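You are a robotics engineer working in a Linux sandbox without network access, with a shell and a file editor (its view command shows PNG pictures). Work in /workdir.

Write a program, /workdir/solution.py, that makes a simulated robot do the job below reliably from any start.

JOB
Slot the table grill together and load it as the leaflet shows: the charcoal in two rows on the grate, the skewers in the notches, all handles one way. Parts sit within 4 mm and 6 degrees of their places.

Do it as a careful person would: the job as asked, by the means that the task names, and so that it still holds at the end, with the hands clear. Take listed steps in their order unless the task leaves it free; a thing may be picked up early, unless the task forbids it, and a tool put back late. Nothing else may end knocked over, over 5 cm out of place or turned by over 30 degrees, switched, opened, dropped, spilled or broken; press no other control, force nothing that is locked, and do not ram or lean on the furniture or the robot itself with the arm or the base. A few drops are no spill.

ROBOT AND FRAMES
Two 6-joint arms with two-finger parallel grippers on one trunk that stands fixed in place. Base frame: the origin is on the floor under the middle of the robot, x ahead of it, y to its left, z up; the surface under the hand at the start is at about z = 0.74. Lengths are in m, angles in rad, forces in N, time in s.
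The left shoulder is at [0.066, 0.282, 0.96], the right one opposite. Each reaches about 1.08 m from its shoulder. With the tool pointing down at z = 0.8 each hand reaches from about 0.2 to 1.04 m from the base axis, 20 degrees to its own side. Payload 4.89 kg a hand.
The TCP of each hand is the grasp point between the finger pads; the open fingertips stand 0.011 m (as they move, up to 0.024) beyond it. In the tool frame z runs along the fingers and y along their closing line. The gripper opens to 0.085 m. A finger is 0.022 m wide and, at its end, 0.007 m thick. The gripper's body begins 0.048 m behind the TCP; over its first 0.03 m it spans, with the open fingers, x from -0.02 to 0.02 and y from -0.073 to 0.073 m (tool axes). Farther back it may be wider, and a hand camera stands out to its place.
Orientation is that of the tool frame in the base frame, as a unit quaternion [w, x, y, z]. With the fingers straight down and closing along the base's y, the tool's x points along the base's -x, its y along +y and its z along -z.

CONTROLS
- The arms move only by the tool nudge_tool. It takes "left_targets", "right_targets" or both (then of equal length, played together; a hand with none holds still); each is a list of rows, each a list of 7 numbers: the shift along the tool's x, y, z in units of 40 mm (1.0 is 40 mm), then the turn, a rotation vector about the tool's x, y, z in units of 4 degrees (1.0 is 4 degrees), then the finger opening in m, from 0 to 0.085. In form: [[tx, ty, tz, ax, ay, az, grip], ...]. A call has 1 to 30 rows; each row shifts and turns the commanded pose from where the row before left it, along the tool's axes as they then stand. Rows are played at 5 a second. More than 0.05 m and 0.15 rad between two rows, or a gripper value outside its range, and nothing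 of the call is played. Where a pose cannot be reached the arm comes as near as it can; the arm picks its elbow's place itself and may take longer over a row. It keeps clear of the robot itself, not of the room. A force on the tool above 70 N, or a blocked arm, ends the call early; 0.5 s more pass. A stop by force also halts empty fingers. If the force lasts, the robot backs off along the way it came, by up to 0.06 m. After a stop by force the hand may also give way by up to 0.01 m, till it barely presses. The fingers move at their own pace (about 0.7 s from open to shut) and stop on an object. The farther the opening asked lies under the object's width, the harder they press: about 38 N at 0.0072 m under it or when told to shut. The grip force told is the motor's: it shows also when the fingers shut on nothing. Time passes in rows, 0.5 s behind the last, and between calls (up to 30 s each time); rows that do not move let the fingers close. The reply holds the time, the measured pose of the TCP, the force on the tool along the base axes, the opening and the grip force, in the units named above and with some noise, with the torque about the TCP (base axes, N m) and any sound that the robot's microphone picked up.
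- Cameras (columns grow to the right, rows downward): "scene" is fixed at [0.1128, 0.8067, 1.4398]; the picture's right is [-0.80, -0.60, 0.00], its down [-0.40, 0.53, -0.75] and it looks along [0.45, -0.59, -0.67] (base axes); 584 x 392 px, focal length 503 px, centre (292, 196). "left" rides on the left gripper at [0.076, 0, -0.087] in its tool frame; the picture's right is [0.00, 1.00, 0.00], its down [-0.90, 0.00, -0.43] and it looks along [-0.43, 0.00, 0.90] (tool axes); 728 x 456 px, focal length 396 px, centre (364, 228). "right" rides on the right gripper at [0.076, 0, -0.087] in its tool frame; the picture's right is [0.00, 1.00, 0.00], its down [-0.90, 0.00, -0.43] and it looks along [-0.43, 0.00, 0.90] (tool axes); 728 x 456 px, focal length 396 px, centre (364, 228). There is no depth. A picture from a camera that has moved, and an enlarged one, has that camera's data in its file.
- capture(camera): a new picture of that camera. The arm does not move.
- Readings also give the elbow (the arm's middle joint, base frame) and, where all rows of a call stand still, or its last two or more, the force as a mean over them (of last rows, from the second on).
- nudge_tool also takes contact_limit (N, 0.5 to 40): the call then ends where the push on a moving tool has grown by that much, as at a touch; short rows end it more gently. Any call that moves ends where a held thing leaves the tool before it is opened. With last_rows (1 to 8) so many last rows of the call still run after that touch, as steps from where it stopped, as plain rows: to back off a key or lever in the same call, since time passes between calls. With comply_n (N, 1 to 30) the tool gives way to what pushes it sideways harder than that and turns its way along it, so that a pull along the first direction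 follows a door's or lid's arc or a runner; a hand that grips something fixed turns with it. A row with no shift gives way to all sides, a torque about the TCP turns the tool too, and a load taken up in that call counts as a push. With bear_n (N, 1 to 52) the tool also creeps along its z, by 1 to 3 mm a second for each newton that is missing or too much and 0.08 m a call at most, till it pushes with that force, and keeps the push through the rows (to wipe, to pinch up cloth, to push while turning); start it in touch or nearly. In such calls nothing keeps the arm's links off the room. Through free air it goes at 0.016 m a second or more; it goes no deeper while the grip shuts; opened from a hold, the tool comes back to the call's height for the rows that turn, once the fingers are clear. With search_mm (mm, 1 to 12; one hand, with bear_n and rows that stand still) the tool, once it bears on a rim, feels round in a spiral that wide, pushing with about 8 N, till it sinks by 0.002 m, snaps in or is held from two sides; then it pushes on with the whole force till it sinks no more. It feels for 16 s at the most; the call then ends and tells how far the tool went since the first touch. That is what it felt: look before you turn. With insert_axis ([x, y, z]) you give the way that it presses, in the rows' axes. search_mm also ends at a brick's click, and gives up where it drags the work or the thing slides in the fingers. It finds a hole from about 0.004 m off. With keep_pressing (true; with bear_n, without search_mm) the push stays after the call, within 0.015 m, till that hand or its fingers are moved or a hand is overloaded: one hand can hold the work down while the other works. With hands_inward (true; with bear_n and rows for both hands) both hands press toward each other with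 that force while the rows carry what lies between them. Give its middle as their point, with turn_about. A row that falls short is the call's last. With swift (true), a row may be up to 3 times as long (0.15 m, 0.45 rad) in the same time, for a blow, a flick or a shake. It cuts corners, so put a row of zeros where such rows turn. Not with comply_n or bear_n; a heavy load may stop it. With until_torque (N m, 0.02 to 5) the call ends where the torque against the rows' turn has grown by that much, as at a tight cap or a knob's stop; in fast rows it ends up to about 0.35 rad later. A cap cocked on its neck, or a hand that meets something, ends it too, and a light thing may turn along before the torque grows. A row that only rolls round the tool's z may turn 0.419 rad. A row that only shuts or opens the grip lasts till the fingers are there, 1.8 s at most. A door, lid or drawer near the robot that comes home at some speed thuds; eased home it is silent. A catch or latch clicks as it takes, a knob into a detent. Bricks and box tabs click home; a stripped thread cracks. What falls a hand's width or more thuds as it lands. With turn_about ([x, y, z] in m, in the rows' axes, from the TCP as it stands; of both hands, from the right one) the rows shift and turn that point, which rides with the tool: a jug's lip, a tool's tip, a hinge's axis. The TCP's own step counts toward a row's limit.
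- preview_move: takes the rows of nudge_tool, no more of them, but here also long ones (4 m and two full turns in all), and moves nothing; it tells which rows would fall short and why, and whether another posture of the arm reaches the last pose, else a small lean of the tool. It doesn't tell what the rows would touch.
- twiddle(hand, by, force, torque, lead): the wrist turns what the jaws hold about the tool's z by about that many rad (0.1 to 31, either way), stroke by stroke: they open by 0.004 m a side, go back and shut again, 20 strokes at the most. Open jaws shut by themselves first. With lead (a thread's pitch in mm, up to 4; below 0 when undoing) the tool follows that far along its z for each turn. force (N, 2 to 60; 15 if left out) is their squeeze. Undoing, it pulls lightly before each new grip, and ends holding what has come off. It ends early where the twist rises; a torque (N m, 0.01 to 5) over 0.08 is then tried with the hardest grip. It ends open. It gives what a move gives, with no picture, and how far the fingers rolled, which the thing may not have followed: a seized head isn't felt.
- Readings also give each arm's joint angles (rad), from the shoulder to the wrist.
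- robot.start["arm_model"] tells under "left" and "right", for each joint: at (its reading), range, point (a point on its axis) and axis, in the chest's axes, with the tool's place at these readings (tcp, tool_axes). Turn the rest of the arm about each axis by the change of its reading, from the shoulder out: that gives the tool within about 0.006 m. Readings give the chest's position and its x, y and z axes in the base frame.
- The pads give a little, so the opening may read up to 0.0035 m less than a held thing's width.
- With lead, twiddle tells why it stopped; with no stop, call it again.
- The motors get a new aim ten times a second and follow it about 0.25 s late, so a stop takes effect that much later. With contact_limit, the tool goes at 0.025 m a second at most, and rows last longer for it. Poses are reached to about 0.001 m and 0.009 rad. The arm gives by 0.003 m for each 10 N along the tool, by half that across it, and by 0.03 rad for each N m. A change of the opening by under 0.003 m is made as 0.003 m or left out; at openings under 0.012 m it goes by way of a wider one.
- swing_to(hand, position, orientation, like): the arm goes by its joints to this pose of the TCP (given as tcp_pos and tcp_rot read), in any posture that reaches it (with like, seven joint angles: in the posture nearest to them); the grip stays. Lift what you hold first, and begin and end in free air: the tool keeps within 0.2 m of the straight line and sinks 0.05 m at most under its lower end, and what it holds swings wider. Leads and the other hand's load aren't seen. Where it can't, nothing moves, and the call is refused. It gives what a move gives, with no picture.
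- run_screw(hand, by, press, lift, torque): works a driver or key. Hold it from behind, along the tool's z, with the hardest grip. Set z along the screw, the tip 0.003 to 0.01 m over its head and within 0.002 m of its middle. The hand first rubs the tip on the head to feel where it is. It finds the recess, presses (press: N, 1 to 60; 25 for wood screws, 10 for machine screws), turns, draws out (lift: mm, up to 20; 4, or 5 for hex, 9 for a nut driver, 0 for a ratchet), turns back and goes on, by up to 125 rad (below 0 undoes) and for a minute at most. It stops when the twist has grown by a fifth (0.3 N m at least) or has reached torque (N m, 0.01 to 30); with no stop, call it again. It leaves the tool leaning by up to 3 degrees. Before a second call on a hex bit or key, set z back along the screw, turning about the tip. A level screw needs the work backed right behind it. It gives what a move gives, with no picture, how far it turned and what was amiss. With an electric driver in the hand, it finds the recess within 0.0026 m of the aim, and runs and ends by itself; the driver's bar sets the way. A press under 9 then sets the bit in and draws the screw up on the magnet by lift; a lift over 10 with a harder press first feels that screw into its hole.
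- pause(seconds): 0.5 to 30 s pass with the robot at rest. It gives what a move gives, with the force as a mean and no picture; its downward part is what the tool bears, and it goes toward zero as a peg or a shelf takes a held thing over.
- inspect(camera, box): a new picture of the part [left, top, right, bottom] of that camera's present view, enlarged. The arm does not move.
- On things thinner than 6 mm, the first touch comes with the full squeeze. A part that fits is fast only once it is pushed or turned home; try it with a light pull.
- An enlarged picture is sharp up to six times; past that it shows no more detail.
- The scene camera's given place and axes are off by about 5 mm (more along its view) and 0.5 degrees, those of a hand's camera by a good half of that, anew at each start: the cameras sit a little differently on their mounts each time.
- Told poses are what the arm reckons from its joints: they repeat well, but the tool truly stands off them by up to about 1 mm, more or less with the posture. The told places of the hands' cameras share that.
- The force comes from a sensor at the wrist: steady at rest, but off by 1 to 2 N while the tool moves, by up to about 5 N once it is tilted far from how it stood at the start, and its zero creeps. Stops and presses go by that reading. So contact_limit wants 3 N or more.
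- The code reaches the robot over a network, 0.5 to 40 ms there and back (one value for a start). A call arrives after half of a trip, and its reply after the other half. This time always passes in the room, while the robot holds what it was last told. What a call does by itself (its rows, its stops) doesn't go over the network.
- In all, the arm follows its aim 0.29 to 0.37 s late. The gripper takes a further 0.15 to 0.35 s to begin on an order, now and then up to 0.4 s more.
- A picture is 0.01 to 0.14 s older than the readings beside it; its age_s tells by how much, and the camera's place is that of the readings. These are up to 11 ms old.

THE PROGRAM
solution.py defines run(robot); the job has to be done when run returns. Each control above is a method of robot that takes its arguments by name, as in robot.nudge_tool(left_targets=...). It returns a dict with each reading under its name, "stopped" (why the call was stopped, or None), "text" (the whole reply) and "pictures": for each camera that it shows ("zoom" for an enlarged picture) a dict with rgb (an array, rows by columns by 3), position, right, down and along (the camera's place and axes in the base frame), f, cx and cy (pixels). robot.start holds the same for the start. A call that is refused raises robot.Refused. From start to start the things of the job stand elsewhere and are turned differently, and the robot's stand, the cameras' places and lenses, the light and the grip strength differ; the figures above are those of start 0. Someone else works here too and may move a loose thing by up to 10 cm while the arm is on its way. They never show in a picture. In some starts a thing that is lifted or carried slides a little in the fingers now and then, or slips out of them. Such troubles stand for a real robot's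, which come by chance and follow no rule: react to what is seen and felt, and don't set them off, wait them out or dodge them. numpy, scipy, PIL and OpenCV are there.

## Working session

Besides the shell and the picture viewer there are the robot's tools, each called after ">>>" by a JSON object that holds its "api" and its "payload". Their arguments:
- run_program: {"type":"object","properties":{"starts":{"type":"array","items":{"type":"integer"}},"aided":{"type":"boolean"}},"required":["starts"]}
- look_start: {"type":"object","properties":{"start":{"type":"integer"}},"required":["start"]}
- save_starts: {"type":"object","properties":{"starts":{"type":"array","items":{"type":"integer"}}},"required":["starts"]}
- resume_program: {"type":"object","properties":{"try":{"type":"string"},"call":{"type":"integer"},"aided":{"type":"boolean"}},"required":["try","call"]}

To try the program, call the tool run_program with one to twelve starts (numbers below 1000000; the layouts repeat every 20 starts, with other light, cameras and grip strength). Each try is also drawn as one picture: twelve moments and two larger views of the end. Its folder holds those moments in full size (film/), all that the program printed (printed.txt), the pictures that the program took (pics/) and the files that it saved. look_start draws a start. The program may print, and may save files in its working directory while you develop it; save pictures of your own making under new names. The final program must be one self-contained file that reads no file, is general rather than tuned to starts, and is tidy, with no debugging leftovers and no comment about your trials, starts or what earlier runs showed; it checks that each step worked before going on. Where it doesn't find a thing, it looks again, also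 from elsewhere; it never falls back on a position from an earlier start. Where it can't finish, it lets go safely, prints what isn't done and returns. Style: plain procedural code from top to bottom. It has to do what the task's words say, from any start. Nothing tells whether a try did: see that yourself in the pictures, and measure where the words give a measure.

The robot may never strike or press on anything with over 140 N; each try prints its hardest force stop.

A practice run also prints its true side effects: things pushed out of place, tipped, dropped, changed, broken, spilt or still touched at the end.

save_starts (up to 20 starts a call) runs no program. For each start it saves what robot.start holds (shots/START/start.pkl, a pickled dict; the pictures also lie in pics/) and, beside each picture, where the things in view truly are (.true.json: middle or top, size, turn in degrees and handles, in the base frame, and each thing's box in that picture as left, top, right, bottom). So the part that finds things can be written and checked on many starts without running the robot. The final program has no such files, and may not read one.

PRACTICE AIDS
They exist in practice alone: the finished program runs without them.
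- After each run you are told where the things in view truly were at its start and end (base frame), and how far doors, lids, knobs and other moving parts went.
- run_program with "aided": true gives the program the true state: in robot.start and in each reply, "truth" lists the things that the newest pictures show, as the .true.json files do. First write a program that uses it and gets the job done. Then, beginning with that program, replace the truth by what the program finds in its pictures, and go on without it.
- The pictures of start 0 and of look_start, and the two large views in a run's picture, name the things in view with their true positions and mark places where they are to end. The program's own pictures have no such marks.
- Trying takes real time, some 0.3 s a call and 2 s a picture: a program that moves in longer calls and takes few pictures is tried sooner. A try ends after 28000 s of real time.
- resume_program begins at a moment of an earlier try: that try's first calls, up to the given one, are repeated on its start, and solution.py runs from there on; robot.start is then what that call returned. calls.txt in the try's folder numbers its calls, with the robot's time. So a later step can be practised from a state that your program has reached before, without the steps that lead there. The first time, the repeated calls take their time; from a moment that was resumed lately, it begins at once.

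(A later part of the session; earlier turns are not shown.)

```bash
cd /workdir && ls && wc -l src/*.py && cat dev/build.sh
```

```text
__pycache__
dev
pics
runs
shots
snap
solution.py
src
start0
tmp
   12 src/00_head.py
   56 src/10_geometry.py
  141 src/20_shapes.py
  240 src/30_fitting.py
  117 src/40_finding.py
  107 src/50_moving.py
  207 src/60_looking.py
  243 src/70_handling.py
   53 src/80_job.py
 1176 total
#!/bin/bash
cd /workdir; cat src/*.py > solution.py; [ "$1" = clean ] || cat dev/trace.py >> solution.py; python -m py_compile solution.py && wc -l solution.py
```

```bash
cd /workdir && cat src/00_head.py src/10_geometry.py src/20_shapes.py
```

```text
"""Slot the table grill together and load it with charcoal and skewers."""

import itertools
import math

import cv2
import numpy as np
from scipy.optimize import least_squares
from scipy.spatial.transform import Rotation

MM = 0.001
DEG = math.pi / 180


# ---------------------------------------------------------------- poses

def pose(position=(0, 0, 0), turn=(0, 0, 0)):
    """4 x 4 pose from a position and a rotation vector."""
    matrix = np.eye(4)
    matrix[:3, :3] = cv2.Rodrigues(np.array(turn, float))[0]
    matrix[:3, 3] = position
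    return matrix


def upright(x, y, z, yaw=0.0):
    return pose((x, y, z), (0, 0, yaw))


def inverse(matrix):
    return np.linalg.inv(matrix)


def carry(matrix, points):
    return np.asarray(points, float) @ matrix[:3, :3].T + matrix[:3, 3]


def shifted(matrix, shift):
    """The pose moved along the base axes."""
    return pose(shift) @ matrix


def turn_of(matrix):
    return Rotation.from_matrix(matrix[:3, :3]).as_rotvec()


def yaw_of(matrix):
    """Heading of a part or of the tool, read from its y axis."""
    return math.atan2(-matrix[0, 1], matrix[1, 1])


def wrap(angle, period=2 * math.pi):
    return (angle + period / 2) % period - period / 2


def unit(vectors):
    vectors = np.asarray(vectors, float)
    return vectors / (np.linalg.norm(vectors, axis=-1, keepdims=True) + 1e-12)


def gap_between(first, second):
    """Distance and angle between two poses."""
    step = inverse(first) @ second
    return np.linalg.norm(step[:3, 3]), np.linalg.norm(turn_of(step))


def tool_down(x, y, z, yaw=0.0, lean=0.0):
    """Tool pose with the fingers down; a lean tips them toward the heading."""
    return upright(x, y, z, yaw) @ pose(turn=(0, math.pi - lean, 0))


# ---------------------------------------------------------------- shapes
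# A shape is a set of edges (for matching with pictures) and of boxes (for hiding and
# touching), written in mm. An edge is: start, end, the normals of its two faces and the
# radius it is rounded with. The flank of a round bar has no faces and a signed radius.

UP, NONE = np.array([0.0, 0.0, 1.0]), np.zeros(3)


def prism_edges(outline, low, high, radius=0.0, corners=True):
    """Edges of an upright prism over an anticlockwise outline."""
    points = np.array([(x, y, 0.0) for x, y in outline])
    walls = unit(np.cross(np.roll(points, -1, 0) - points, UP))
    edges = []
    for start, end, wall, before in zip(points, np.roll(points, -1, 0), walls, np.roll(walls, 1, 0)):
        for height, face in ((low + radius, -UP), (high - radius, UP)):
            inset = height * UP - radius * wall
            edges.append((start + inset, end + inset, wall, face, radius))
        if corners:
            edges.append((start + low * UP, start + high * UP, wall, before, 0.0))
    return edges


def block_edges(box):
    x0, x1, y0, y1, z0, z1 = box
    return prism_edges([(x0, y0), (x1, y0), (x1, y1), (x0, y1)], z0, z1)


def bar_edges(start, end, radius):
    return [(start, end, NONE, NONE, side * radius) for side in (-1, 1)]


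def rounded_outline(half_x, half_y, radius, steps=3):
    outline = []
    for quarter, (sx, sy) in enumerate(((1, 1), (-1, 1), (-1, -1), (1, -1))):
        for angle in (quarter + np.linspace(0, 1, steps + 1)) * math.pi / 2:
            outline.append((sx * (half_x - radius) + radius * math.cos(angle),
                            sy * (half_y - radius) + radius * math.sin(angle)))
    return outline


def swap_axes(edges, order):
    return [tuple(np.asarray(item)[order] for item in edge[:4]) + edge[4:] for edge in edges]


def make_shape(edges, boxes, dark=False):
    """The shape in m. Its skin is a string of balls (place and radius) along the edges."""
    start, end, face_a, face_b, radius = (np.array(column, float) for column in zip(*edges))
    skin = np.vstack([np.linspace([*first, abs(size)], [*last, abs(size)], 2 + int(np.linalg.norm(last - first) / 6))
                      for first, last, size in zip(start, end, radius)])
    return dict(start=start * MM, end=end * MM, face_a=face_a, face_b=face_b, radius=radius * MM, skin=skin * MM,
                boxes=np.reshape(boxes, (-1, 3, 2)) * MM, dark=dark)


def base_shape():
    edges = prism_edges(rounded_outline(75, 135, 14), 3, 10, radius=2, corners=False)
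    boxes = []
    for side in (-1, 1):
        boxes.append((side * 46.25 - 2.25, side * 46.25 + 2.25, -40.5, 40.5, 10, 15))
        boxes += [(-65.7, 65.7, side * 112 + y, side * 112 + y + 4, 10, 26) for y in (-7.7, 3.7)]
        boxes += [(x, x + 7.3, side * 112 - 7.7, side * 112 + 7.7, 10, 22) for x in (-73, 65.7)]
    edges += [edge for box in boxes for edge in block_edges(box) if edge[3][2] > 0]
    return make_shape(edges, boxes + [(-73, 73, -124, 124, 3.5, 9.5), (-64, 64, -133, 133, 3.5, 9.5)], dark=True)


def plate_shape(half, height, top_cuts, foot_cuts):
    """A standing 3 mm plate. A cut is: place, width, depth, width and depth of its chamfer."""
    def border(cuts, sense):
        line = []
        for place, width, depth, flare, drop in sorted(cuts, reverse=sense < 0):
            flank = [(width / 2 + flare, 0), (width / 2, drop), (width / 2, depth)]
            line += [(place - sense * off, down) for off, down in flank]
            line += [(place + sense * off, down) for off, down in flank[::-1]]
        return [(-sense * half, 0)] + line + [(sense * half, 0)]

    outline = border(foot_cuts, 1) + [(y, height - down) for y, down in border(top_cuts, -1)]
    stops = sorted({-half, half} | {cut[0] + side * cut[1] / 2 for cut in top_cuts + foot_cuts for side in (-1, 1)})
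    boxes = []
    for y0, y1 in zip(stops, stops[1:]):
        low, high = (sum(cut[2] for cut in cuts if y0 < cut[0] < y1) for cuts in (foot_cuts, top_cuts))
        boxes.append((-1.5, 1.5, y0, y1, low, height - (high or 4)))
    return make_shape(swap_axes(prism_edges(outline, -1.5, 1.5), [2, 0, 1]), boxes)


def pan_shape():
    rim = [(x, y, 19) for x, y in rounded_outline(41.4, 98.9, 5, 1)]
    edges = [edge for start, end in zip(rim, rim[1:] + rim[:1]) for edge in bar_edges(start, end, 1)]
    walls = [(x, x + 2, -95, 95, 1, 17.5) for x in (-42.4, 40.4)] + [(-37, 37, y, y + 2, 1, 17.5) for y in (-99.9, 97.9)]
    return make_shape(edges, walls + [(-40, 40, -97, 97, 0, 3)])


def grate_shape():
    bars = [(x - 3, x + 3, -90.5, 90.5, 19, 22) for x in np.linspace(-33, 33, 8)]
    ends = [(-36, 36, y, y + 3, 0, 46) for y in (-93.5, 90.5)]
    edges = [edge for bar in bars for edge in block_edges(bar) if edge[0][1] != edge[1][1]]
    return make_shape(edges + [edge for end in ends for edge in block_edges(end)], bars + ends, dark=True)


def cube_shape():
    box = (-12, 12, -12, 12, 0.6, 24.7)
    return make_shape(block_edges(box), [box], dark=True)


def skewer_shape():
    """Along x, from the handle to the point, with the middle of the meat at the origin."""
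    bars = [(-124, -79, 6.8), (-75, -41, 1.8), (-27, 27, 11.5), (41, 66, 1.8)]
    edges = [edge for x0, x1, radius in bars for edge in bar_edges((x0, 0, 0), (x1, 0, 0), radius)]
    edges += [((30.5 * end, -4, 0), (30.5 * end, 4, 0), NONE, NONE, 7.8 * end) for end in (-1, 1)]
    ring = [(6.8 * math.cos(angle), 6.8 * math.sin(angle)) for angle in np.arange(8) * math.pi / 4]
    edges += swap_axes(prism_edges(ring, -126.5, -76.5, radius=1, corners=False), [2, 0, 1])
    boxes = [(-125, -78, -4.5, 4.5, -4.5, 4.5), (-77, 78, -1.4, 1.4, -1.4, 1.4), (-34, 34, -8, 8, -8, 8)]
    return make_shape(edges, boxes)


def fingertip(opening):
    """How far the fingertips stand beyond the TCP."""
    return min(24.0, math.sqrt(57.06 ** 2 - (opening / MM / 2 - 5) ** 2) - 32.4) * MM


def gripper_shape(opening):
    """The boxes of the gripper's body and fingers, in the tool frame."""
    half, tip = opening / MM / 2, fingertip(opening) / MM
    links = ((11, half, half + 7, 36, 0), (11, half + 1, half + 14, 42, 6.5), (15, half + 1, half + 20, 46, 30),
             (20, 12, half + 26, 66, 42), (20, 12, max(half + 32, 62), 100, 56))
    boxes = [(-width, width, *sorted((side * inner, side * outer)), tip - high, tip - low)
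             for width, inner, outer, high, low in links for side in (-1, 1)]
    return dict(boxes=np.reshape(boxes + [(-38, 38, -45, 45, -140, -55)], (-1, 3, 2)) * MM)


CAMERA_BOX = np.array([[(50, 100), (-25, 25), (-125, -70)]]) * MM
SHAPES = {
    "base": base_shape(),
    "end plate": plate_shape(65, 85, [(y, 4, 35, 3, 3.5) for y in (-50, 50)], []),
    "ash pan": pan_shape(),
    "grate": grate_shape(),
    "cube": cube_shape(),
    "side plate": plate_shape(130, 75, [(y, 5.6, 12, 4, 5) for y in range(-90, 91, 36)],
                              [(y, 4, 30, 4, 5) for y in (-112, 112)]),
    "skewer": skewer_shape(),
}
```

```bash
cd /workdir && cat src/30_fitting.py src/40_finding.py
```

```text
# ---------------------------------------------------------------- matching shapes with pictures

EDGE_CONTRAST = 0.035
HEADINGS = 8
RECENT = []


def project(picture, points, camera=None):
    """Pixel places of points given in the base frame."""
    seen = carry(inverse(picture["camera"] if camera is None else camera), points)
    return seen[..., :2] / np.maximum(seen[..., 2:], 0.01) * picture["f"] + picture["centre"]


def back_project(picture, pixels, height):
    """The points at this height that the pixels look at."""
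    flat = (np.asarray(pixels, float) - picture["centre"]) / picture["f"]
    rays = np.concatenate([flat, np.ones_like(flat[..., :1])], -1) @ picture["camera"][:3, :3].T
    eye = picture["camera"][:3, 3]
    return eye + rays * (height - eye[2]) / np.minimum(rays[..., 2:], -0.05)


def hidden(points, eye, bodies):
    """Which points one of the bodies (pairs of shape and pose) hides from the eye."""
    covered = np.zeros(len(points), bool)
    for shape, place in bodies:
        local = carry(inverse(place), points)
        ray = carry(inverse(place), eye) - local + 1e-9
        limits = shape["boxes"] + np.array([0.3, -0.3]) * MM
        hits = np.sort((limits[None] - local[:, None, :, None]) / ray[:, None, :, None], -1)
        covered |= (np.maximum(hits[..., 0].max(-1), 0) < np.minimum(hits[..., 1].min(-1), 1)).any(1)
    return covered


def visible_edges(picture, shape, place, bodies=(), camera=None):
    """Samples of the edges in view: points in the part's frame, outward normals in the picture, weights."""
    camera = picture["camera"] if camera is None else camera
    start, end = shape["start"], shape["end"]
    ends = project(picture, carry(place, np.stack([start, end])), camera)
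    pixels = np.linalg.norm(ends[1] - ends[0], axis=1)
    counts = np.where(pixels > 3, np.ceil(np.sqrt(np.minimum(pixels, 900)) * np.minimum(1, pixels / 10)), 0).astype(int)
    edge = np.repeat(np.arange(len(counts)), counts)
    share = (np.arange(len(edge)) - (np.cumsum(counts) - counts)[edge] + 1) / (counts[edge] + 1)
    tangent = unit(end - start)[edge]
    points = start[edge] + (end - start)[edge] * share[:, None]
    face_a, face_b, radius = shape["face_a"][edge], shape["face_b"][edge], shape["radius"][edge]

    view = unit(carry(inverse(place), camera[:3, 3]) - points)
    outward = unit(np.cross(tangent, view))
    flank = ~face_a.any(1)
    outward *= np.where(flank, np.sign(radius), np.sign(((face_a + face_b) * outward).sum(1)))[:, None]
    points = points + outward * abs(radius)[:, None]
    facing_a, facing_b = (face_a * view).sum(1) > 0, (face_b * view).sum(1) > 0
    contour = flank | (facing_a != facing_b)
    keep = contour | (facing_a & facing_b & (radius == 0))

    spots = project(picture, carry(place, points), camera)
    along = unit(project(picture, carry(place, points + tangent * 1e-4), camera) - spots)
    normals = along[:, ::-1] * (-1, 1)
    normals *= np.sign(((project(picture, carry(place, points + outward * 1e-4), camera) - spots) * normals).sum(1))[:, None]
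    keep &= ((spots > 4) & (spots < np.array(picture["rgb"].shape[1::-1]) - 5)).all(1)
    keep[keep] = ~hidden(carry(place, points[keep]), camera[:3, 3], [(shape, place), *bodies])
    return dict(points=points[keep], normals=normals[keep], contour=contour[keep],
                weights=np.where(contour, 1.0, 0.5)[keep])


def derived(picture):
    """The store of images made from a picture. Only the last few pictures keep theirs."""
    if "derived" not in picture:
        picture["derived"] = {}
        RECENT.append(picture)
        if len(RECENT) > 3:
            del RECENT.pop(0)["derived"]
    return picture["derived"]


def edge_maps(picture, reach):
    """For each heading of an edge, how well each pixel has such an edge within reach."""
    maps = derived(picture).setdefault("edges", {})
    if 0 not in maps:
        # On a logarithmic scale, contrast does not hang on the light.
        smooth = cv2.GaussianBlur(np.log(picture["rgb"].astype(np.float32) + 25), (0, 0), 0.9)
        gx, gy = cv2.Sobel(smooth, -1, 1, 0, scale=0.125), cv2.Sobel(smooth, -1, 0, 1, scale=0.125)
        mean = np.full((1, 3), 1 / 3, np.float32)
        xx, yy, xy = (cv2.transform(product, mean) for product in (gx * gx, gy * gy, gx * gy))
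        power = xx + yy + 1e-9
        strength = power / (power + EDGE_CONTRAST ** 2)
        maps[0] = [np.uint8(255 * strength * np.maximum(((xx - yy) * math.cos(angle) + 2 * xy * math.sin(angle))
                                                        / power, 0) ** 2)
                   for angle in np.arange(HEADINGS) * 2 * math.pi / HEADINGS]
    if reach not in maps:
        disc = cv2.getStructuringElement(cv2.MORPH_ELLIPSE, (reach + 1 | 1,) * 2)
        maps[reach] = np.stack([cv2.blur(cv2.dilate(layer, disc), (reach + 1 | 1,) * 2) for layer in maps[0]])
    return maps[reach]


def moved_poses(frame, steps):
    """The poses that steps (shift and rotation vector, in the frame's axes) lead to from a frame."""
    moves = np.tile(np.eye(4), (len(steps), 1, 1))
    moves[:, :3, :3] = Rotation.from_rotvec(steps[:, 3:]).as_matrix()
    moves[:, :3, 3] = steps[:, :3]
    return frame @ moves


def edge_scorer(picture, shape, guess, pivot, bodies):
    """Two functions of steps from the guess: where the shape's edges then lie, and how well they meet the picture's."""
    samples = visible_edges(picture, shape, guess, [*bodies, picture["gripper"]])
    if len(samples["points"]) < 6:
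        return None
    chosen = np.random.default_rng(0).permutation(len(samples["points"]))[:200]
    points = np.c_[carry(inverse(pivot), carry(guess, samples["points"][chosen])), np.ones(len(chosen))]
    weights = (samples["weights"][chosen] / samples["weights"][chosen].sum() / 255).astype(np.float32)
    heading = np.arctan2(samples["normals"][chosen, 1], samples["normals"][chosen, 0])
    layer = np.round(heading / math.pi * HEADINGS).astype(np.int32) % HEADINGS
    lens = np.array([[picture["f"], 0, picture["centre"][0] + 0.5, 0], [0, picture["f"], picture["centre"][1] + 0.5, 0],
                     [0, 0, 1, 0]]) @ inverse(picture["camera"])
    rows, columns = picture["rgb"].shape[:2]

    def spots(steps):
        seen = (lens @ moved_poses(pivot, steps)).astype(np.float32) @ points.T.astype(np.float32)
        return seen[:, :2] / np.maximum(seen[:, 2:], 0.01)

    def score(steps, reach):
        maps, scores = edge_maps(picture, reach), []
        for first in range(0, len(steps), 500):
            at = spots(steps[first:first + 500])
            column, row = at[:, 0].clip(0, columns - 1).astype(np.int32), at[:, 1].clip(0, rows - 1).astype(np.int32)
            scores.append(maps.take((layer * rows + row) * columns + column) @ weights)
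        return np.concatenate(scores)

    return spots, score


def rough_poses(pictures, shape, guess, spread, pivot, bodies, count):
    """The steps from the guess, within the spread, at which the shape's edges meet the pictures' best."""
    scorers = list(filter(None, (edge_scorer(picture, shape, guess, pivot, bodies) for picture in pictures)))
    if not scorers:
        return []
    probe = np.concatenate([spots(np.vstack([np.zeros(6), np.eye(6) * 1e-3])) for spots, _ in scorers], 2)
    pixel = 1e-3 / np.maximum(np.linalg.norm(probe[1:] - probe[0], axis=1).mean(1), 1e-3)
    random = np.random.default_rng(1)
    reach = next((r for r in (2, 4, 8) if np.maximum(spread / pixel / r * 2, 1).prod() < 8000), 16)
    amount = int(np.clip(2 * np.maximum(spread / pixel / reach * 2, 1).prod(), 500, 20000))
    steps = np.vstack([np.zeros(6), random.uniform(-1, 1, (amount, 6)) * spread])
    while True:
        order = steps[np.argsort(-sum(score(steps, reach) for _, score in scorers))[:300]]
        leaders = []
        while len(order) and len(leaders) < 4 * count + 8:
            leaders.append(order[0])
            order = order[(abs(order - order[0]) / pixel).max(1) > max(reach, 2)]
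        if reach == 1:
            return leaders[:count]
        steps = np.repeat(leaders, 100, 0)
        jitter = random.normal(size=steps.shape) * np.minimum(pixel * reach * 0.6, spread / 2)
        steps = np.vstack([leaders, (steps + jitter).clip(-spread, spread)])
        reach //= 2


def nearest_edges(picture, spots, normals, reach, dark):
    """Offsets along the normals to the picture's edges, and their strengths. Dark marks dark-inside edges."""
    offsets = np.arange(-reach - 3, reach + 3.1, 0.5)
    along = normals[:, ::-1] * (-1, 1)
    profile = 0
    for shift in (-1.5, 0, 1.5):
        at = (spots[:, None] + offsets[:, None] * normals[:, None] + shift * along[:, None]).astype(np.float32)
        profile = profile + cv2.remap(picture["rgb"], at, None, cv2.INTER_CUBIC,
                                      borderMode=cv2.BORDER_REPLICATE).astype(np.float32) / 3
    profile = cv2.GaussianBlur(profile, (7, 1), 1.2)
    slope = np.gradient(profile, 0.5, axis=1)
    steep = np.sqrt((slope ** 2).mean(2))
    contrast = np.sqrt(((slope / (profile + 25)) ** 2).mean(2))
    strength = contrast ** 2 / (contrast ** 2 + EDGE_CONTRAST ** 2)
    strength[dark[:, None] & (slope.sum(2) < 0)] *= 0.5
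    peak = (steep >= np.roll(steep, 1, 1)) & (steep > np.roll(steep, -1, 1)) & (abs(offsets) <= reach)
    merit = peak * strength * np.exp(-(offsets / reach) ** 2)
    best, row = merit.argmax(1).clip(1, len(offsets) - 2), np.arange(len(spots))
    before, top, after = (steep[row, best + k] for k in (-1, 0, 1))
    offset = offsets[best] + (0.25 * (before - after) / np.minimum(before - 2 * top + after, -1e-6)).clip(-0.25, 0.25)
    return offset, strength[row, best] * (merit[row, best] > 0)


def fit_edges(scenes_of, values, prior, reaches=(3, 2, 2)):
    """Adjust values until the shapes lie on the pictures' edges; gives the values and the share that matches.

    scenes_of(values) lists picture, camera pose, shape, pose and hiding bodies; prior is the values' spread.
    """
    values, free, share = np.array(values, float), np.flatnonzero(prior), 0.0
    for reach in reaches:
        marks, weights, total = [], [], []
        for picture, camera, shape, place, bodies in scenes_of(values):
            samples = visible_edges(picture, shape, place, bodies, camera)
            spots, normals = project(picture, carry(place, samples["points"]), camera), samples["normals"]
            offset, strength = (nearest_edges(picture, spots, normals, reach, samples["contour"] & shape["dark"])
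                                if len(spots) else (np.zeros(0), np.zeros(0)))
            marks.append((samples["points"], spots + offset[:, None] * normals, normals))
            weights.append(samples["weights"] * strength)
            total.append(samples["weights"])
        weights, total = np.concatenate(weights), np.concatenate(total)
        if len(total) < 6:
            return values, 0.0

        def misses(trial):
            return np.concatenate([((project(picture, carry(place, points), camera) - goal) * normals).sum(1)
                                   for (picture, camera, _, place, _), (points, goal, normals)
                                   in zip(scenes_of(trial), marks)])

        miss = misses(values)
        slopes = np.stack([(misses(values + 1e-5 * np.eye(len(values))[k]) - miss) / 1e-5 for k in free], 1)
        for _ in range(4):
            trust = weights / (1 + (miss / (0.4 * reach)) ** 2) ** 2
            step = -np.linalg.solve(slopes.T @ (slopes * trust[:, None]) + np.diag(prior[free] ** -2),
                                    slopes.T @ (trust * miss) + values[free] / prior[free] ** 2)
            values[free] += step
            miss = miss + slopes @ step
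        share = (weights * np.exp(-miss ** 2 / 2)).sum() / total.sum()
    return values, share


def match(pictures, shape, guess, spread, bodies=(), pivot=None, count=3):
    """The best pose of a shape near a guess, and the share of its edges that the pictures bear out.

    The spread (mm and degrees) bounds the shifts along and the turns about the axes of the pivot frame.
    """
    pivot = guess if pivot is None else pivot
    spread = np.array(spread) * ([MM] * 3 + [DEG] * 3)
    offset = inverse(pivot) @ guess

    def place_of(step):
        return pivot @ pose(step[:3], step[3:]) @ offset

    def scenes_of(step):
        return [(view, view["camera"], shape, place_of(step), [*bodies, view["gripper"]]) for view in pictures]

    best = guess, 0.0
    for step in rough_poses(pictures, shape, guess, spread, pivot, bodies, count):
        step, share = fit_edges(scenes_of, step, spread / 2)
        if share > best[1]:
            best = place_of(step), share
    return best


# ---------------------------------------------------------------- spotting parts in a picture

TABLE = 0.74
CELL = 2 * MM
GRID = np.stack(np.meshgrid(np.arange(0.2, 1.1, CELL), np.arange(-0.8, 0.8, CELL), indexing="ij"), -1)

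# How a part is spotted (mm and degrees). core: half sizes and height of a patch on it; colour and width: that
# patch's colour and its least and greatest half width; foot: the height of the part's frame over the table;
# trust: the rating that counts as found; spread, near, placed: how far it is sought round a rough guess, round a
# sighting and round its place on the grill.
LOOKS = {
    "base": dict(core=(60, 90, 10), colour="dark", width=(50, 90), foot=0, trust=0.4, spread=(40, 60, 0, 0, 0, 12)),
    "end plate": dict(core=(0, 40, 70), colour="green", width=(5, 70), foot=11.5, trust=0.55,
                      spread=(45, 25, 1, 0, 4, 15), near=(12, 12, 3, 3, 6, 5), placed=(6, 8, 9, 8, 4, 3)),
    "ash pan": dict(core=(28, 85, 4), colour="plain", foot=8, trust=0.55,
                    spread=(50, 50, 1, 0, 0, 25), near=(12, 12, 2, 1, 2, 5), placed=(8, 8, 4, 3, 4, 4)),
    "grate": dict(core=(33, 80, 22), colour="dark", width=(20, 50), foot=6, trust=0.45,
                  spread=(25, 40, 3, 0, 0, 12), near=(12, 12, 4, 3, 3, 5), placed=(8, 8, 6, 4, 6, 5)),
    "cube": dict(core=(7.5, 7.5, 23), colour="dark", width=(8, 30), foot=2, trust=0.66,
                 spread=(12, 12, 4, 0, 0, 45), near=(12, 12, 4, 0, 0, 15), placed=(8, 8, 1, 0, 0, 18)),
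    "side plate": dict(core=(0, 130, 70), colour=None, foot=11.5, trust=0.58,
                       spread=(17, 20, 1, 0, 4, 4), near=(12, 12, 3, 2, 6, 4), placed=(4, 8, 14, 6, 2, 2)),
    "skewer": dict(core=(28, 4, 4), colour="red", width=(6, 20), foot=16, trust=0.45,
                   spread=(15, 6, 7, 0, 5, 8), near=(12, 12, 6, 0, 6, 6), placed=(8, 8, 8, 0, 6, 5)),
}


def colour_mask(picture, colour):
    """The pixels of this colour (None for any) in the part of the picture above the fingers."""
    masks = derived(picture).setdefault("masks", {})
    if not masks:
        red, green, blue = np.moveaxis(cv2.GaussianBlur(picture["rgb"], (0, 0), 1.5) + 10.0, 2, 0)
        warm, yellow = np.log(red / green), np.log(green / blue)
        fingers = int(project(picture, carry(picture["gripper"][1], (0.011, 0, 0.024)))[1]) - 6
        masks[None] = np.indices(red.shape)[0] < fingers
        masks["dark"] = (red < 0.6 * np.percentile(red[:fingers], 75)) & (warm < 0.24) & (yellow - warm < 0.17)
        masks["green"] = (warm < 0.12) & (yellow - warm > 0.18)
        masks["plain"] = cv2.morphologyEx(np.log(red + 15), cv2.MORPH_GRADIENT, np.ones((5, 5))) < 0.12
        masks["red"] = (warm > 0.33) & (warm - yellow > 0.2)
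    return np.uint8(masks[colour] & masks[None])


def core_share(picture, kind, place, colour):
    """How much of a part's core is in view and has this colour."""
    half_x, half_y, height = LOOKS[kind]["core"]
    core = np.array(list(itertools.product(np.linspace(-half_x, half_x, 8), np.linspace(-half_y, half_y, 8), [height])))
    spots = project(picture, carry(place, core * MM)).astype(np.float32)
    return min(1.0, cv2.remap(colour_mask(picture, colour), spots[None], None, cv2.INTER_NEAREST).mean() / 0.9)


def patches(picture, look):
    """Middles and headings of the patches that have a part's colour and width, seen from above."""
    cells = np.concatenate([GRID, np.full_like(GRID[..., :1], TABLE + (look["foot"] + look["core"][2] - 4) * MM)], -1)
    top = cv2.remap(colour_mask(picture, look["colour"]), project(picture, cells).astype(np.float32), None,
                    cv2.INTER_NEAREST)
    top = cv2.morphologyEx(top, cv2.MORPH_CLOSE, np.ones((3, 3)))
    least, most = np.array(look["width"]) * MM / CELL
    too_wide = cv2.distanceTransform(top, cv2.DIST_L2, 5) > most
    if too_wide.any():
        top[cv2.distanceTransform(np.uint8(~too_wide), cv2.DIST_L2, 5) < most + 2] = 0
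    depth = cv2.distanceTransform(top, cv2.DIST_L2, 5)
    count, labels = cv2.connectedComponents(np.uint8(depth > least / 2))
    found = []
    for label in range(1, count):
        points, room = GRID[labels == label], depth[labels == label]
        while len(room) and room.max() >= least:
            middle = peak = points[room.argmax()]
            for _ in range(3):
                near = np.linalg.norm(points - middle, axis=1) < (1.5 * max(look["core"][:2]) + 8) * MM
                middle = points[near].mean(0)
            (xx, xy), (_, yy) = (points[near] - middle).T @ (points[near] - middle)
            found.append((middle, 0.5 * math.atan2(2 * xy, xx - yy)))
            left = ~near & (np.linalg.norm(points - peak, axis=1) > least * CELL)
            points, room = points[left], room[left]
    return found


def guesses_by_colour(picture, kind):
    look = LOOKS[kind]
    return [upright(*middle, TABLE + look["foot"] * MM, yaw) for middle, heading in patches(picture, look)
            for yaw in ((heading, heading + math.pi) if kind == "skewer" else (wrap(heading + math.pi / 2, math.pi),))]


def guesses_round(centre, kind, reach_x, reach_y):
    """Guesses that cover the surroundings of a pose, out to the reaches (mm)."""
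    look = LOOKS[kind]
    lines = [np.arange(-(reach // (2 * step)), reach // (2 * step) + 1) * 2 * step * MM
             for reach, step in zip((reach_x + look["spread"][0], reach_y + look["spread"][1]), look["spread"])]
    level = upright(*centre[:2, 3], TABLE + look["foot"] * MM, yaw_of(centre))
    return [level @ pose((x, y, 0)) for x, y in itertools.product(*lines)]


def spot(picture, kind, guesses):
    """The parts of a kind that the picture shows near the guesses: dicts of kind, pose and rating."""
    found = []
    for guess in guesses:
        if core_share(picture, kind, guess, None) > 0.6:
            place, share = match([picture], SHAPES[kind], guess, LOOKS[kind]["spread"])
            found.append(dict(kind=kind, pose=place, rating=share * core_share(picture, kind, place, LOOKS[kind]["colour"])))
    return [part for part in found if part["rating"] > LOOKS[kind]["trust"]]


def clash(first, second):
    """Whether two sightings of a kind are too near each other to be two things."""
    apart = abs(carry(inverse(first["pose"]), second["pose"][:3, 3])[:2]) / MM
    return (apart < np.array(LOOKS[first["kind"]]["core"][:2]) * 1.5 + (8, 8)).all()


def best_apart(parts):
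    """The sightings, best first, without the weaker of any two that clash."""
    kept = []
    for part in sorted(parts, key=lambda part: -part["rating"]):
        if not any(other["kind"] == part["kind"] and clash(other, part) for other in kept):
            kept.append(part)
    return kept
```

```bash
cd /workdir && cat src/50_moving.py src/60_looking.py
```

```text
# ---------------------------------------------------------------- moving the arms
# The job is a dict: robot; reading (the last reply); opening and mount (camera correction) of each hand; hand (the
# one at work); base (its pose); leads (loose parts seen); placed (kinds and places); held (the part in the hand).

SIDES = {"left": 1, "right": -1}
PARKED = {hand: tool_down(0.40, 0.52 * side, 1.06) for hand, side in SIDES.items()}
CRUISE = 0.96
WIDE = 0.085
REACH = 0.80


def tool_of(job, hand=None):
    hand = hand or job["hand"]
    tool = pose(job["reading"][hand + "_tcp_pos"])
    tool[:3, :3] = Rotation.from_quat(np.roll(job["reading"][hand + "_tcp_rot"], -1)).as_matrix()
    return tool


def arm_plane(hand, tool):
    """Heading of the plane that the arm bends in, and how far the arm is stretched."""
    x, y, z = carry(tool, (0, 0, -0.242)) - (0.06, 0.42 * SIDES[hand], 0.96)
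    radius = math.sqrt(max(x * x + y * y - 0.134 ** 2, 0.01))
    return math.atan2(y, x) + SIDES[hand] * math.atan2(0.134, radius), math.hypot(radius - 0.1, z)


def reachable(hand, tool):
    heading, stretch = arm_plane(hand, tool)
    return stretch < REACH and abs(wrap(yaw_of(tool) - heading)) < 2.9 and SIDES[hand] * tool[1, 3] > -0.25


def leaned_in(hand, tool, point=None):
    """The tool pose, leaned toward the shoulder about a point (or the TCP) till the arm reaches it."""
    point = tool[:3, 3] if point is None else np.asarray(point)
    heading = arm_plane(hand, tool)[0]
    for lean in np.arange(0, 36, 3) * DEG:
        leaned = pose(point, (lean * math.sin(heading), -lean * math.cos(heading), 0)) @ pose(-point) @ tool
        if arm_plane(hand, leaned)[1] < REACH:
            break
    return leaned


def rows_between(hand, start, goal, step):
    """Rows along a straight line; the wrist turns the way round that keeps it within its range."""
    first, last = (arm_plane(hand, tool)[0] for tool in (start, goal))
    spin = last + wrap(yaw_of(goal) - last) - first - wrap(yaw_of(start) - first)
    tilt = turn_of(inverse(upright(0, 0, 0, spin) @ start) @ goal)
    spin, tilt = spin * (abs(spin) > 0.2 * DEG), tilt * (np.linalg.norm(tilt) > 0.25 * DEG)
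    shift = (goal - start)[:3, 3]
    count = math.ceil(max(np.linalg.norm(shift) / step, (abs(spin) + np.linalg.norm(tilt)) / min(0.12, 8 * step), 1))
    rows, here = [], start
    for share in np.arange(1, count + 1) / count:
        there = upright(0, 0, 0, spin * share) @ start @ pose(turn=tilt * share)
        there[:3, 3] = start[:3, 3] + np.round(shift * share, 4)
        row = inverse(here) @ there
        rows.append([*(row[:3, 3] / 0.04).tolist(), *(turn_of(row) / (4 * DEG)).tolist()])
        here = there
    return rows, here


def move(job, goals, opening=None, step=0.035, rest=1, **options):
    """Take the working hand through the poses; tells whether nothing stopped it."""
    hand, rows, here = job["hand"], [], tool_of(job)
    if opening is not None:
        job["opening"][hand] = opening
    for goal in goals:
        more, here = rows_between(hand, here, goal, step)
        rows += more
    rows = [row + [job["opening"][hand]] for row in rows + [[0.0] * 6] * rest]
    for first in range(0, len(rows), 30):
        job["reading"] = job["robot"].nudge_tool(**{hand + "_targets": rows[first:first + 30]}, **options)
        if job["reading"]["stopped"]:
            return False
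    return True


def set_opening(job, opening):
    move(job, [], opening, rest=3)


def travel(job, goal, opening=None):
    """Go to a pose, high over everything if it is not near; tells whether the hand got there."""
    for _ in range(3):
        here, way = tool_of(job), []
        if np.linalg.norm((goal - here)[:2, 3]) > 0.02 or gap_between(here, goal)[1] > 20 * DEG:
            way = [leaned_in(job["hand"], shifted(end, (0, 0, CRUISE - end[2, 3])))
                   for end in (here, goal) if end[2, 3] < CRUISE - 0.005]
        free = move(job, way + [goal], opening, rest=2)
        distance, angle = gap_between(tool_of(job), goal)
        if distance < 0.004 and angle < 2 * DEG:
            return True
        if not free:
            return False
    return False


def park(job):
    if not (travel(job, PARKED[job["hand"]], WIDE) or travel(job, PARKED[job["hand"]])):
        raise RuntimeError(f"the {job['hand']} arm does not get out of the way")


def take_hand(job, hand):
    """Make this the working hand; the other is parked first."""
    if hand != job["hand"]:
        park(job)
        job["hand"] = hand


# ---------------------------------------------------------------- looking round

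COUNTS = {"end plate": 2, "ash pan": 1, "grate": 1, "cube": 8, "side plate": 2, "skewer": 6}
TURNS = {"end plate": 2, "ash pan": 2, "grate": 2, "cube": 4, "side plate": 2, "skewer": 1}
MIDDLES = {"base": (0, 0, 13), "end plate": (0, 0, 42.5), "ash pan": (0, 0, 10), "grate": (0, 0, 23),
           "cube": (0, 0, 12.5), "side plate": (0, 0, 37.5), "skewer": (-24, 0, 0)}


def middle_of(kind, place):
    """The frame in the middle of a part."""
    return place @ pose(np.array(MIDDLES[kind]) * MM)


def misfit(kind, place, goal):
    """How far a part is from its goal, as a share of what is allowed."""
    turns = TURNS[kind]
    goal = goal @ upright(0, 0, 0, (yaw_of(place) - yaw_of(goal)) - wrap(yaw_of(place) - yaw_of(goal), 2 * math.pi / turns))
    distance, angle = gap_between(middle_of(kind, place), middle_of(kind, goal))
    return max(distance / 0.004, angle / (6 * DEG))


def take_picture(job):
    hand = job["hand"]
    shot = job["robot"].capture(camera=hand)["pictures"][hand]
    told = pose(shot["position"])
    told[:3, :3] = Rotation.from_matrix(np.stack([shot["right"], shot["down"], shot["along"]], 1)).as_matrix()
    return dict(rgb=np.ascontiguousarray(shot["rgb"], np.uint8), f=shot["f"], camera=told @ job["mount"][hand],
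                centre=np.array([shot["cx"], shot["cy"]]) - 0.5,
                gripper=(gripper_shape(job["reading"][hand + "_width"]), tool_of(job)))


def look_from(job, tool, point):
    """A picture from this tool pose, leaned about the point looked at where the arm needs it."""
    travel(job, leaned_in(job["hand"], tool, point), WIDE)
    return take_picture(job)


def hand_for(job, point):
    """The working hand, unless the point lies well on the other one's side."""
    if SIDES[job["hand"]] * point[1] > -0.15:
        return job["hand"]
    return "left" if point[1] > 0 else "right"


def grill_bodies(job):
    return [(SHAPES["base"], job["base"])] + [(SHAPES[kind], job["base"] @ place) for kind, place in job["placed"]]


def likely_leads(job, kind):
    """The best sightings of a kind, no more than are still loose."""
    loose = COUNTS[kind] - sum(other == kind for other, _ in job["placed"])
    return [lead for lead in job["leads"] if lead["kind"] == kind][:loose]


def bodies_besides(job, part):
    """Everything known to be there, except this part."""
    return grill_bodies(job) + [(SHAPES[kind], lead["pose"]) for kind in COUNTS for lead in likely_leads(job, kind)
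                                if kind != part["kind"] or not clash(lead, part)]


def over_grill(job, point, margin=0.0):
    return (abs(carry(inverse(job["base"]), point)[:2]) < np.array([0.075, 0.135]) + margin).all()


def forget(job, part):
    job["leads"] = [lead for lead in job["leads"] if lead["kind"] != part["kind"] or not clash(lead, part)]


def note_parts(job, picture, kind, centre=None):
    """Add the loose parts of a kind that the picture shows: by their colour, and round a centre."""
    guesses = guesses_by_colour(picture, kind) if "width" in LOOKS[kind] else []
    if centre is not None and kind in ("end plate", "side plate"):
        guesses += guesses_round(centre, kind, 130, 0)
    elif centre is not None and kind == "ash pan":
        guesses += guesses_round(centre, kind, 200, 100)
    found = spot(picture, kind, [guess for guess in guesses if not over_grill(job, guess[:3, 3], -0.01)])
    job["leads"] = best_apart(job["leads"] + [part for part in found if not over_grill(job, part["pose"][:3, 3])])


def survey(job, hand, shift=0.0):
    """Pictures of this hand's half of the table."""
    take_hand(job, hand)
    ahead = np.array([0.40, 0.52, 0.64, 0.76]) + shift
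    spots = [(x, SIDES[hand] * 0.42) for x in ahead] + [(x, SIDES[hand] * (0.12 - shift)) for x in ahead[::-1]]
    return [look_from(job, tool_down(x, y, 1.06), (x, y, TABLE)) for x, y in spots]


def find_base(job):
    """Survey the table till the base is seen; gives the pictures."""
    for shift in (0.0, -0.06):
        pictures = [picture for hand in ("right", "left") for picture in survey(job, hand, shift)]
        found = best_apart([part for view in pictures for part in spot(view, "base", guesses_by_colour(view, "base"))])
        if found:
            job["base"] = found[0]["pose"]
            return pictures
    raise RuntimeError("the grill base is nowhere to be seen")


def note_survey(job, pictures, kinds):
    """Add what the pictures show. The steel parts are sought round the rack that holds the green plates."""
    for coloured in (True, False):
        for picture, kind in itertools.product(pictures, kinds):
            if coloured == ("width" in LOOKS[kind]):
                note_parts(job, picture, kind, None if coloured else job["rack"])
        if job["rack"] is None and likely_leads(job, "end plate"):
            job["rack"] = likely_leads(job, "end plate")[0]["pose"]


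def calibrate(job, hand):
    """Find how the hand's camera truly sits, and where the base is, from views of the bare base."""
    take_hand(job, hand)
    shape, guess, views = SHAPES["base"], job["base"], []
    for x, y, z, yaw in ((0, -60, 140, 90), (0, -35, 280, 90), (10, 0, 220, 0), (0, 35, 280, -90), (0, 60, 140, -90)):
        picture = look_from(job, guess @ tool_down(x * MM, y * MM, z * MM, yaw * DEG), guess[:3, 3])
        place, share = match([picture], shape, guess, (15, 15, 7, 1, 1, 3))
        if share > LOOKS["base"]["trust"]:
            views.append((picture, place))
    prior = np.array([3 * MM] * 3 + [0.4 * DEG] * 3 + [20 * MM, 20 * MM, 4 * DEG])
    corners = np.array(list(itertools.product((-75, 75), (-135, 135), (10, 26)))) * MM

    def scenes_of(values):
        return [(picture, picture["camera"] @ pose(values[:3], values[3:6]), shape,
                 guess @ upright(*values[6:8], 0, values[8]), [picture["gripper"]]) for picture, _ in views]

    def misses(values):
        return np.concatenate([(project(picture, carry(place, corners), camera) - project(picture, carry(seen, corners))).ravel()
                               for (picture, camera, _, place, _), (_, seen) in zip(scenes_of(values), views)] + [values / prior])

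    if len(views) < 3:
        return False
    values = least_squares(misses, np.zeros(9), loss="soft_l1", x_scale=prior).x
    values, share = fit_edges(scenes_of, values, prior, (4, 3, 2, 2))
    if share < LOOKS["base"]["trust"]:
        return False
    job["mount"][hand] = job["mount"][hand] @ pose(values[:3], values[3:6])
    job["base"] = scenes_of(values)[0][3]
    return True


def track_base(job, pictures, extra=(), least=0.0):
    """Follow the base, should it have shifted by the least distance or more. Extra bodies may hide it, too."""
    for spread, trust in (((3, 3, 0, 0, 0, 1), 0.45), ((30, 30, 0, 0, 0, 10), 0.52), ((110, 110, 0, 0, 0, 30), 0.58)):
        place, share = match(pictures, SHAPES["base"], job["base"], spread, grill_bodies(job)[1:] + list(extra))
        if share > trust:
            if gap_between(place, job["base"])[0] >= least:
                job["base"] = place
            return


def sight(job, pictures, kind, guess, spread):
    """The part that the pictures show within the spread round a guess: a dict of kind, pose and rating."""
    bodies = bodies_besides(job, dict(kind=kind, pose=guess))
    place, rating = match(pictures, SHAPES[kind], guess, spread, bodies, middle_of(kind, guess))
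    if not over_grill(job, middle_of(kind, place)[:3, 3]):
        rating *= max(core_share(picture, kind, place, LOOKS[kind]["colour"]) for picture in pictures)
    elif kind == "cube":
        # Everything on the grill is dark; a cube's top is plain where the grate is striped.
        rating = (rating + np.mean([core_share(picture, kind, place, "plain") for picture in pictures])) / 2
    part = dict(kind=kind, pose=place, rating=rating, pictures=pictures)
    if any(other == kind and misfit(kind, place, job["base"] @ spot) < 1 for other, spot in job["placed"]):
        part["rating"] = 0.0
    return part


def views_of(job, lead):
    """Pictures of a lead from above. A skewer is seen twice, lying across the picture with both ends in view."""
    point = middle_of(lead["kind"], lead["pose"])[:3, 3]
    take_hand(job, hand_for(job, point))
    if lead["kind"] != "skewer":
        return [look_from(job, tool_down(point[0] - 0.015, point[1], point[2] + 0.21), point)]
    across = upright(*lead["pose"][:3, 3], wrap(yaw_of(lead["pose"]) + math.pi / 2, math.pi))
    return [look_from(job, across @ tool_down(ahead, 0, 0.19), point) for ahead in (-0.05, 0.05)]


def look_at(job, lead):
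    """Look at a lead and renew the leads of its kind; gives the part if it is still there."""
    kind, pictures = lead["kind"], views_of(job, lead)
    forget(job, lead)
    guesses = [lead["pose"] @ upright(0, 0, 0, yaw) for yaw in ((0, math.pi) if kind == "skewer" else (0,))]
    part = max((sight(job, pictures, kind, guess, LOOKS[kind]["near"]) for guess in guesses), key=lambda part: part["rating"])
    if kind == "cube":
        job["leads"] = [other for other in job["leads"] if other["kind"] != kind or over_grill(job, other["pose"][:3, 3])
                        or core_share(pictures[0], kind, other["pose"], None) < 1]
    found = part["rating"] > LOOKS[kind]["trust"]
    for picture in pictures:
        note_parts(job, picture, kind, None if found else lead["pose"])
    if not found:
        return None
    forget(job, part)
    job["leads"] = best_apart(job["leads"] + [part])
    return part


def search(job, kind, thorough):
    """Look for parts of a kind: round the place where one was last seen, or all over the table."""
    last = job["last seen"].get(kind)
    if thorough or last is None:
        hands = (job["hand"], "left" if job["hand"] == "right" else "right")
        note_survey(job, [picture for hand in hands for picture in survey(job, hand, 0.06 - 0.06 * thorough)], [kind])
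        return
    x, y = last[:2, 3]
    take_hand(job, hand_for(job, (x, y)))
    for ahead in (-0.09, 0.03, 0.11):
        spot_x = float(np.clip(x + ahead, 0.3, job["base"][0, 3] + 0.12))
        note_parts(job, look_from(job, tool_down(spot_x, y, 1.02), (spot_x, y, TABLE)), kind, last)
```

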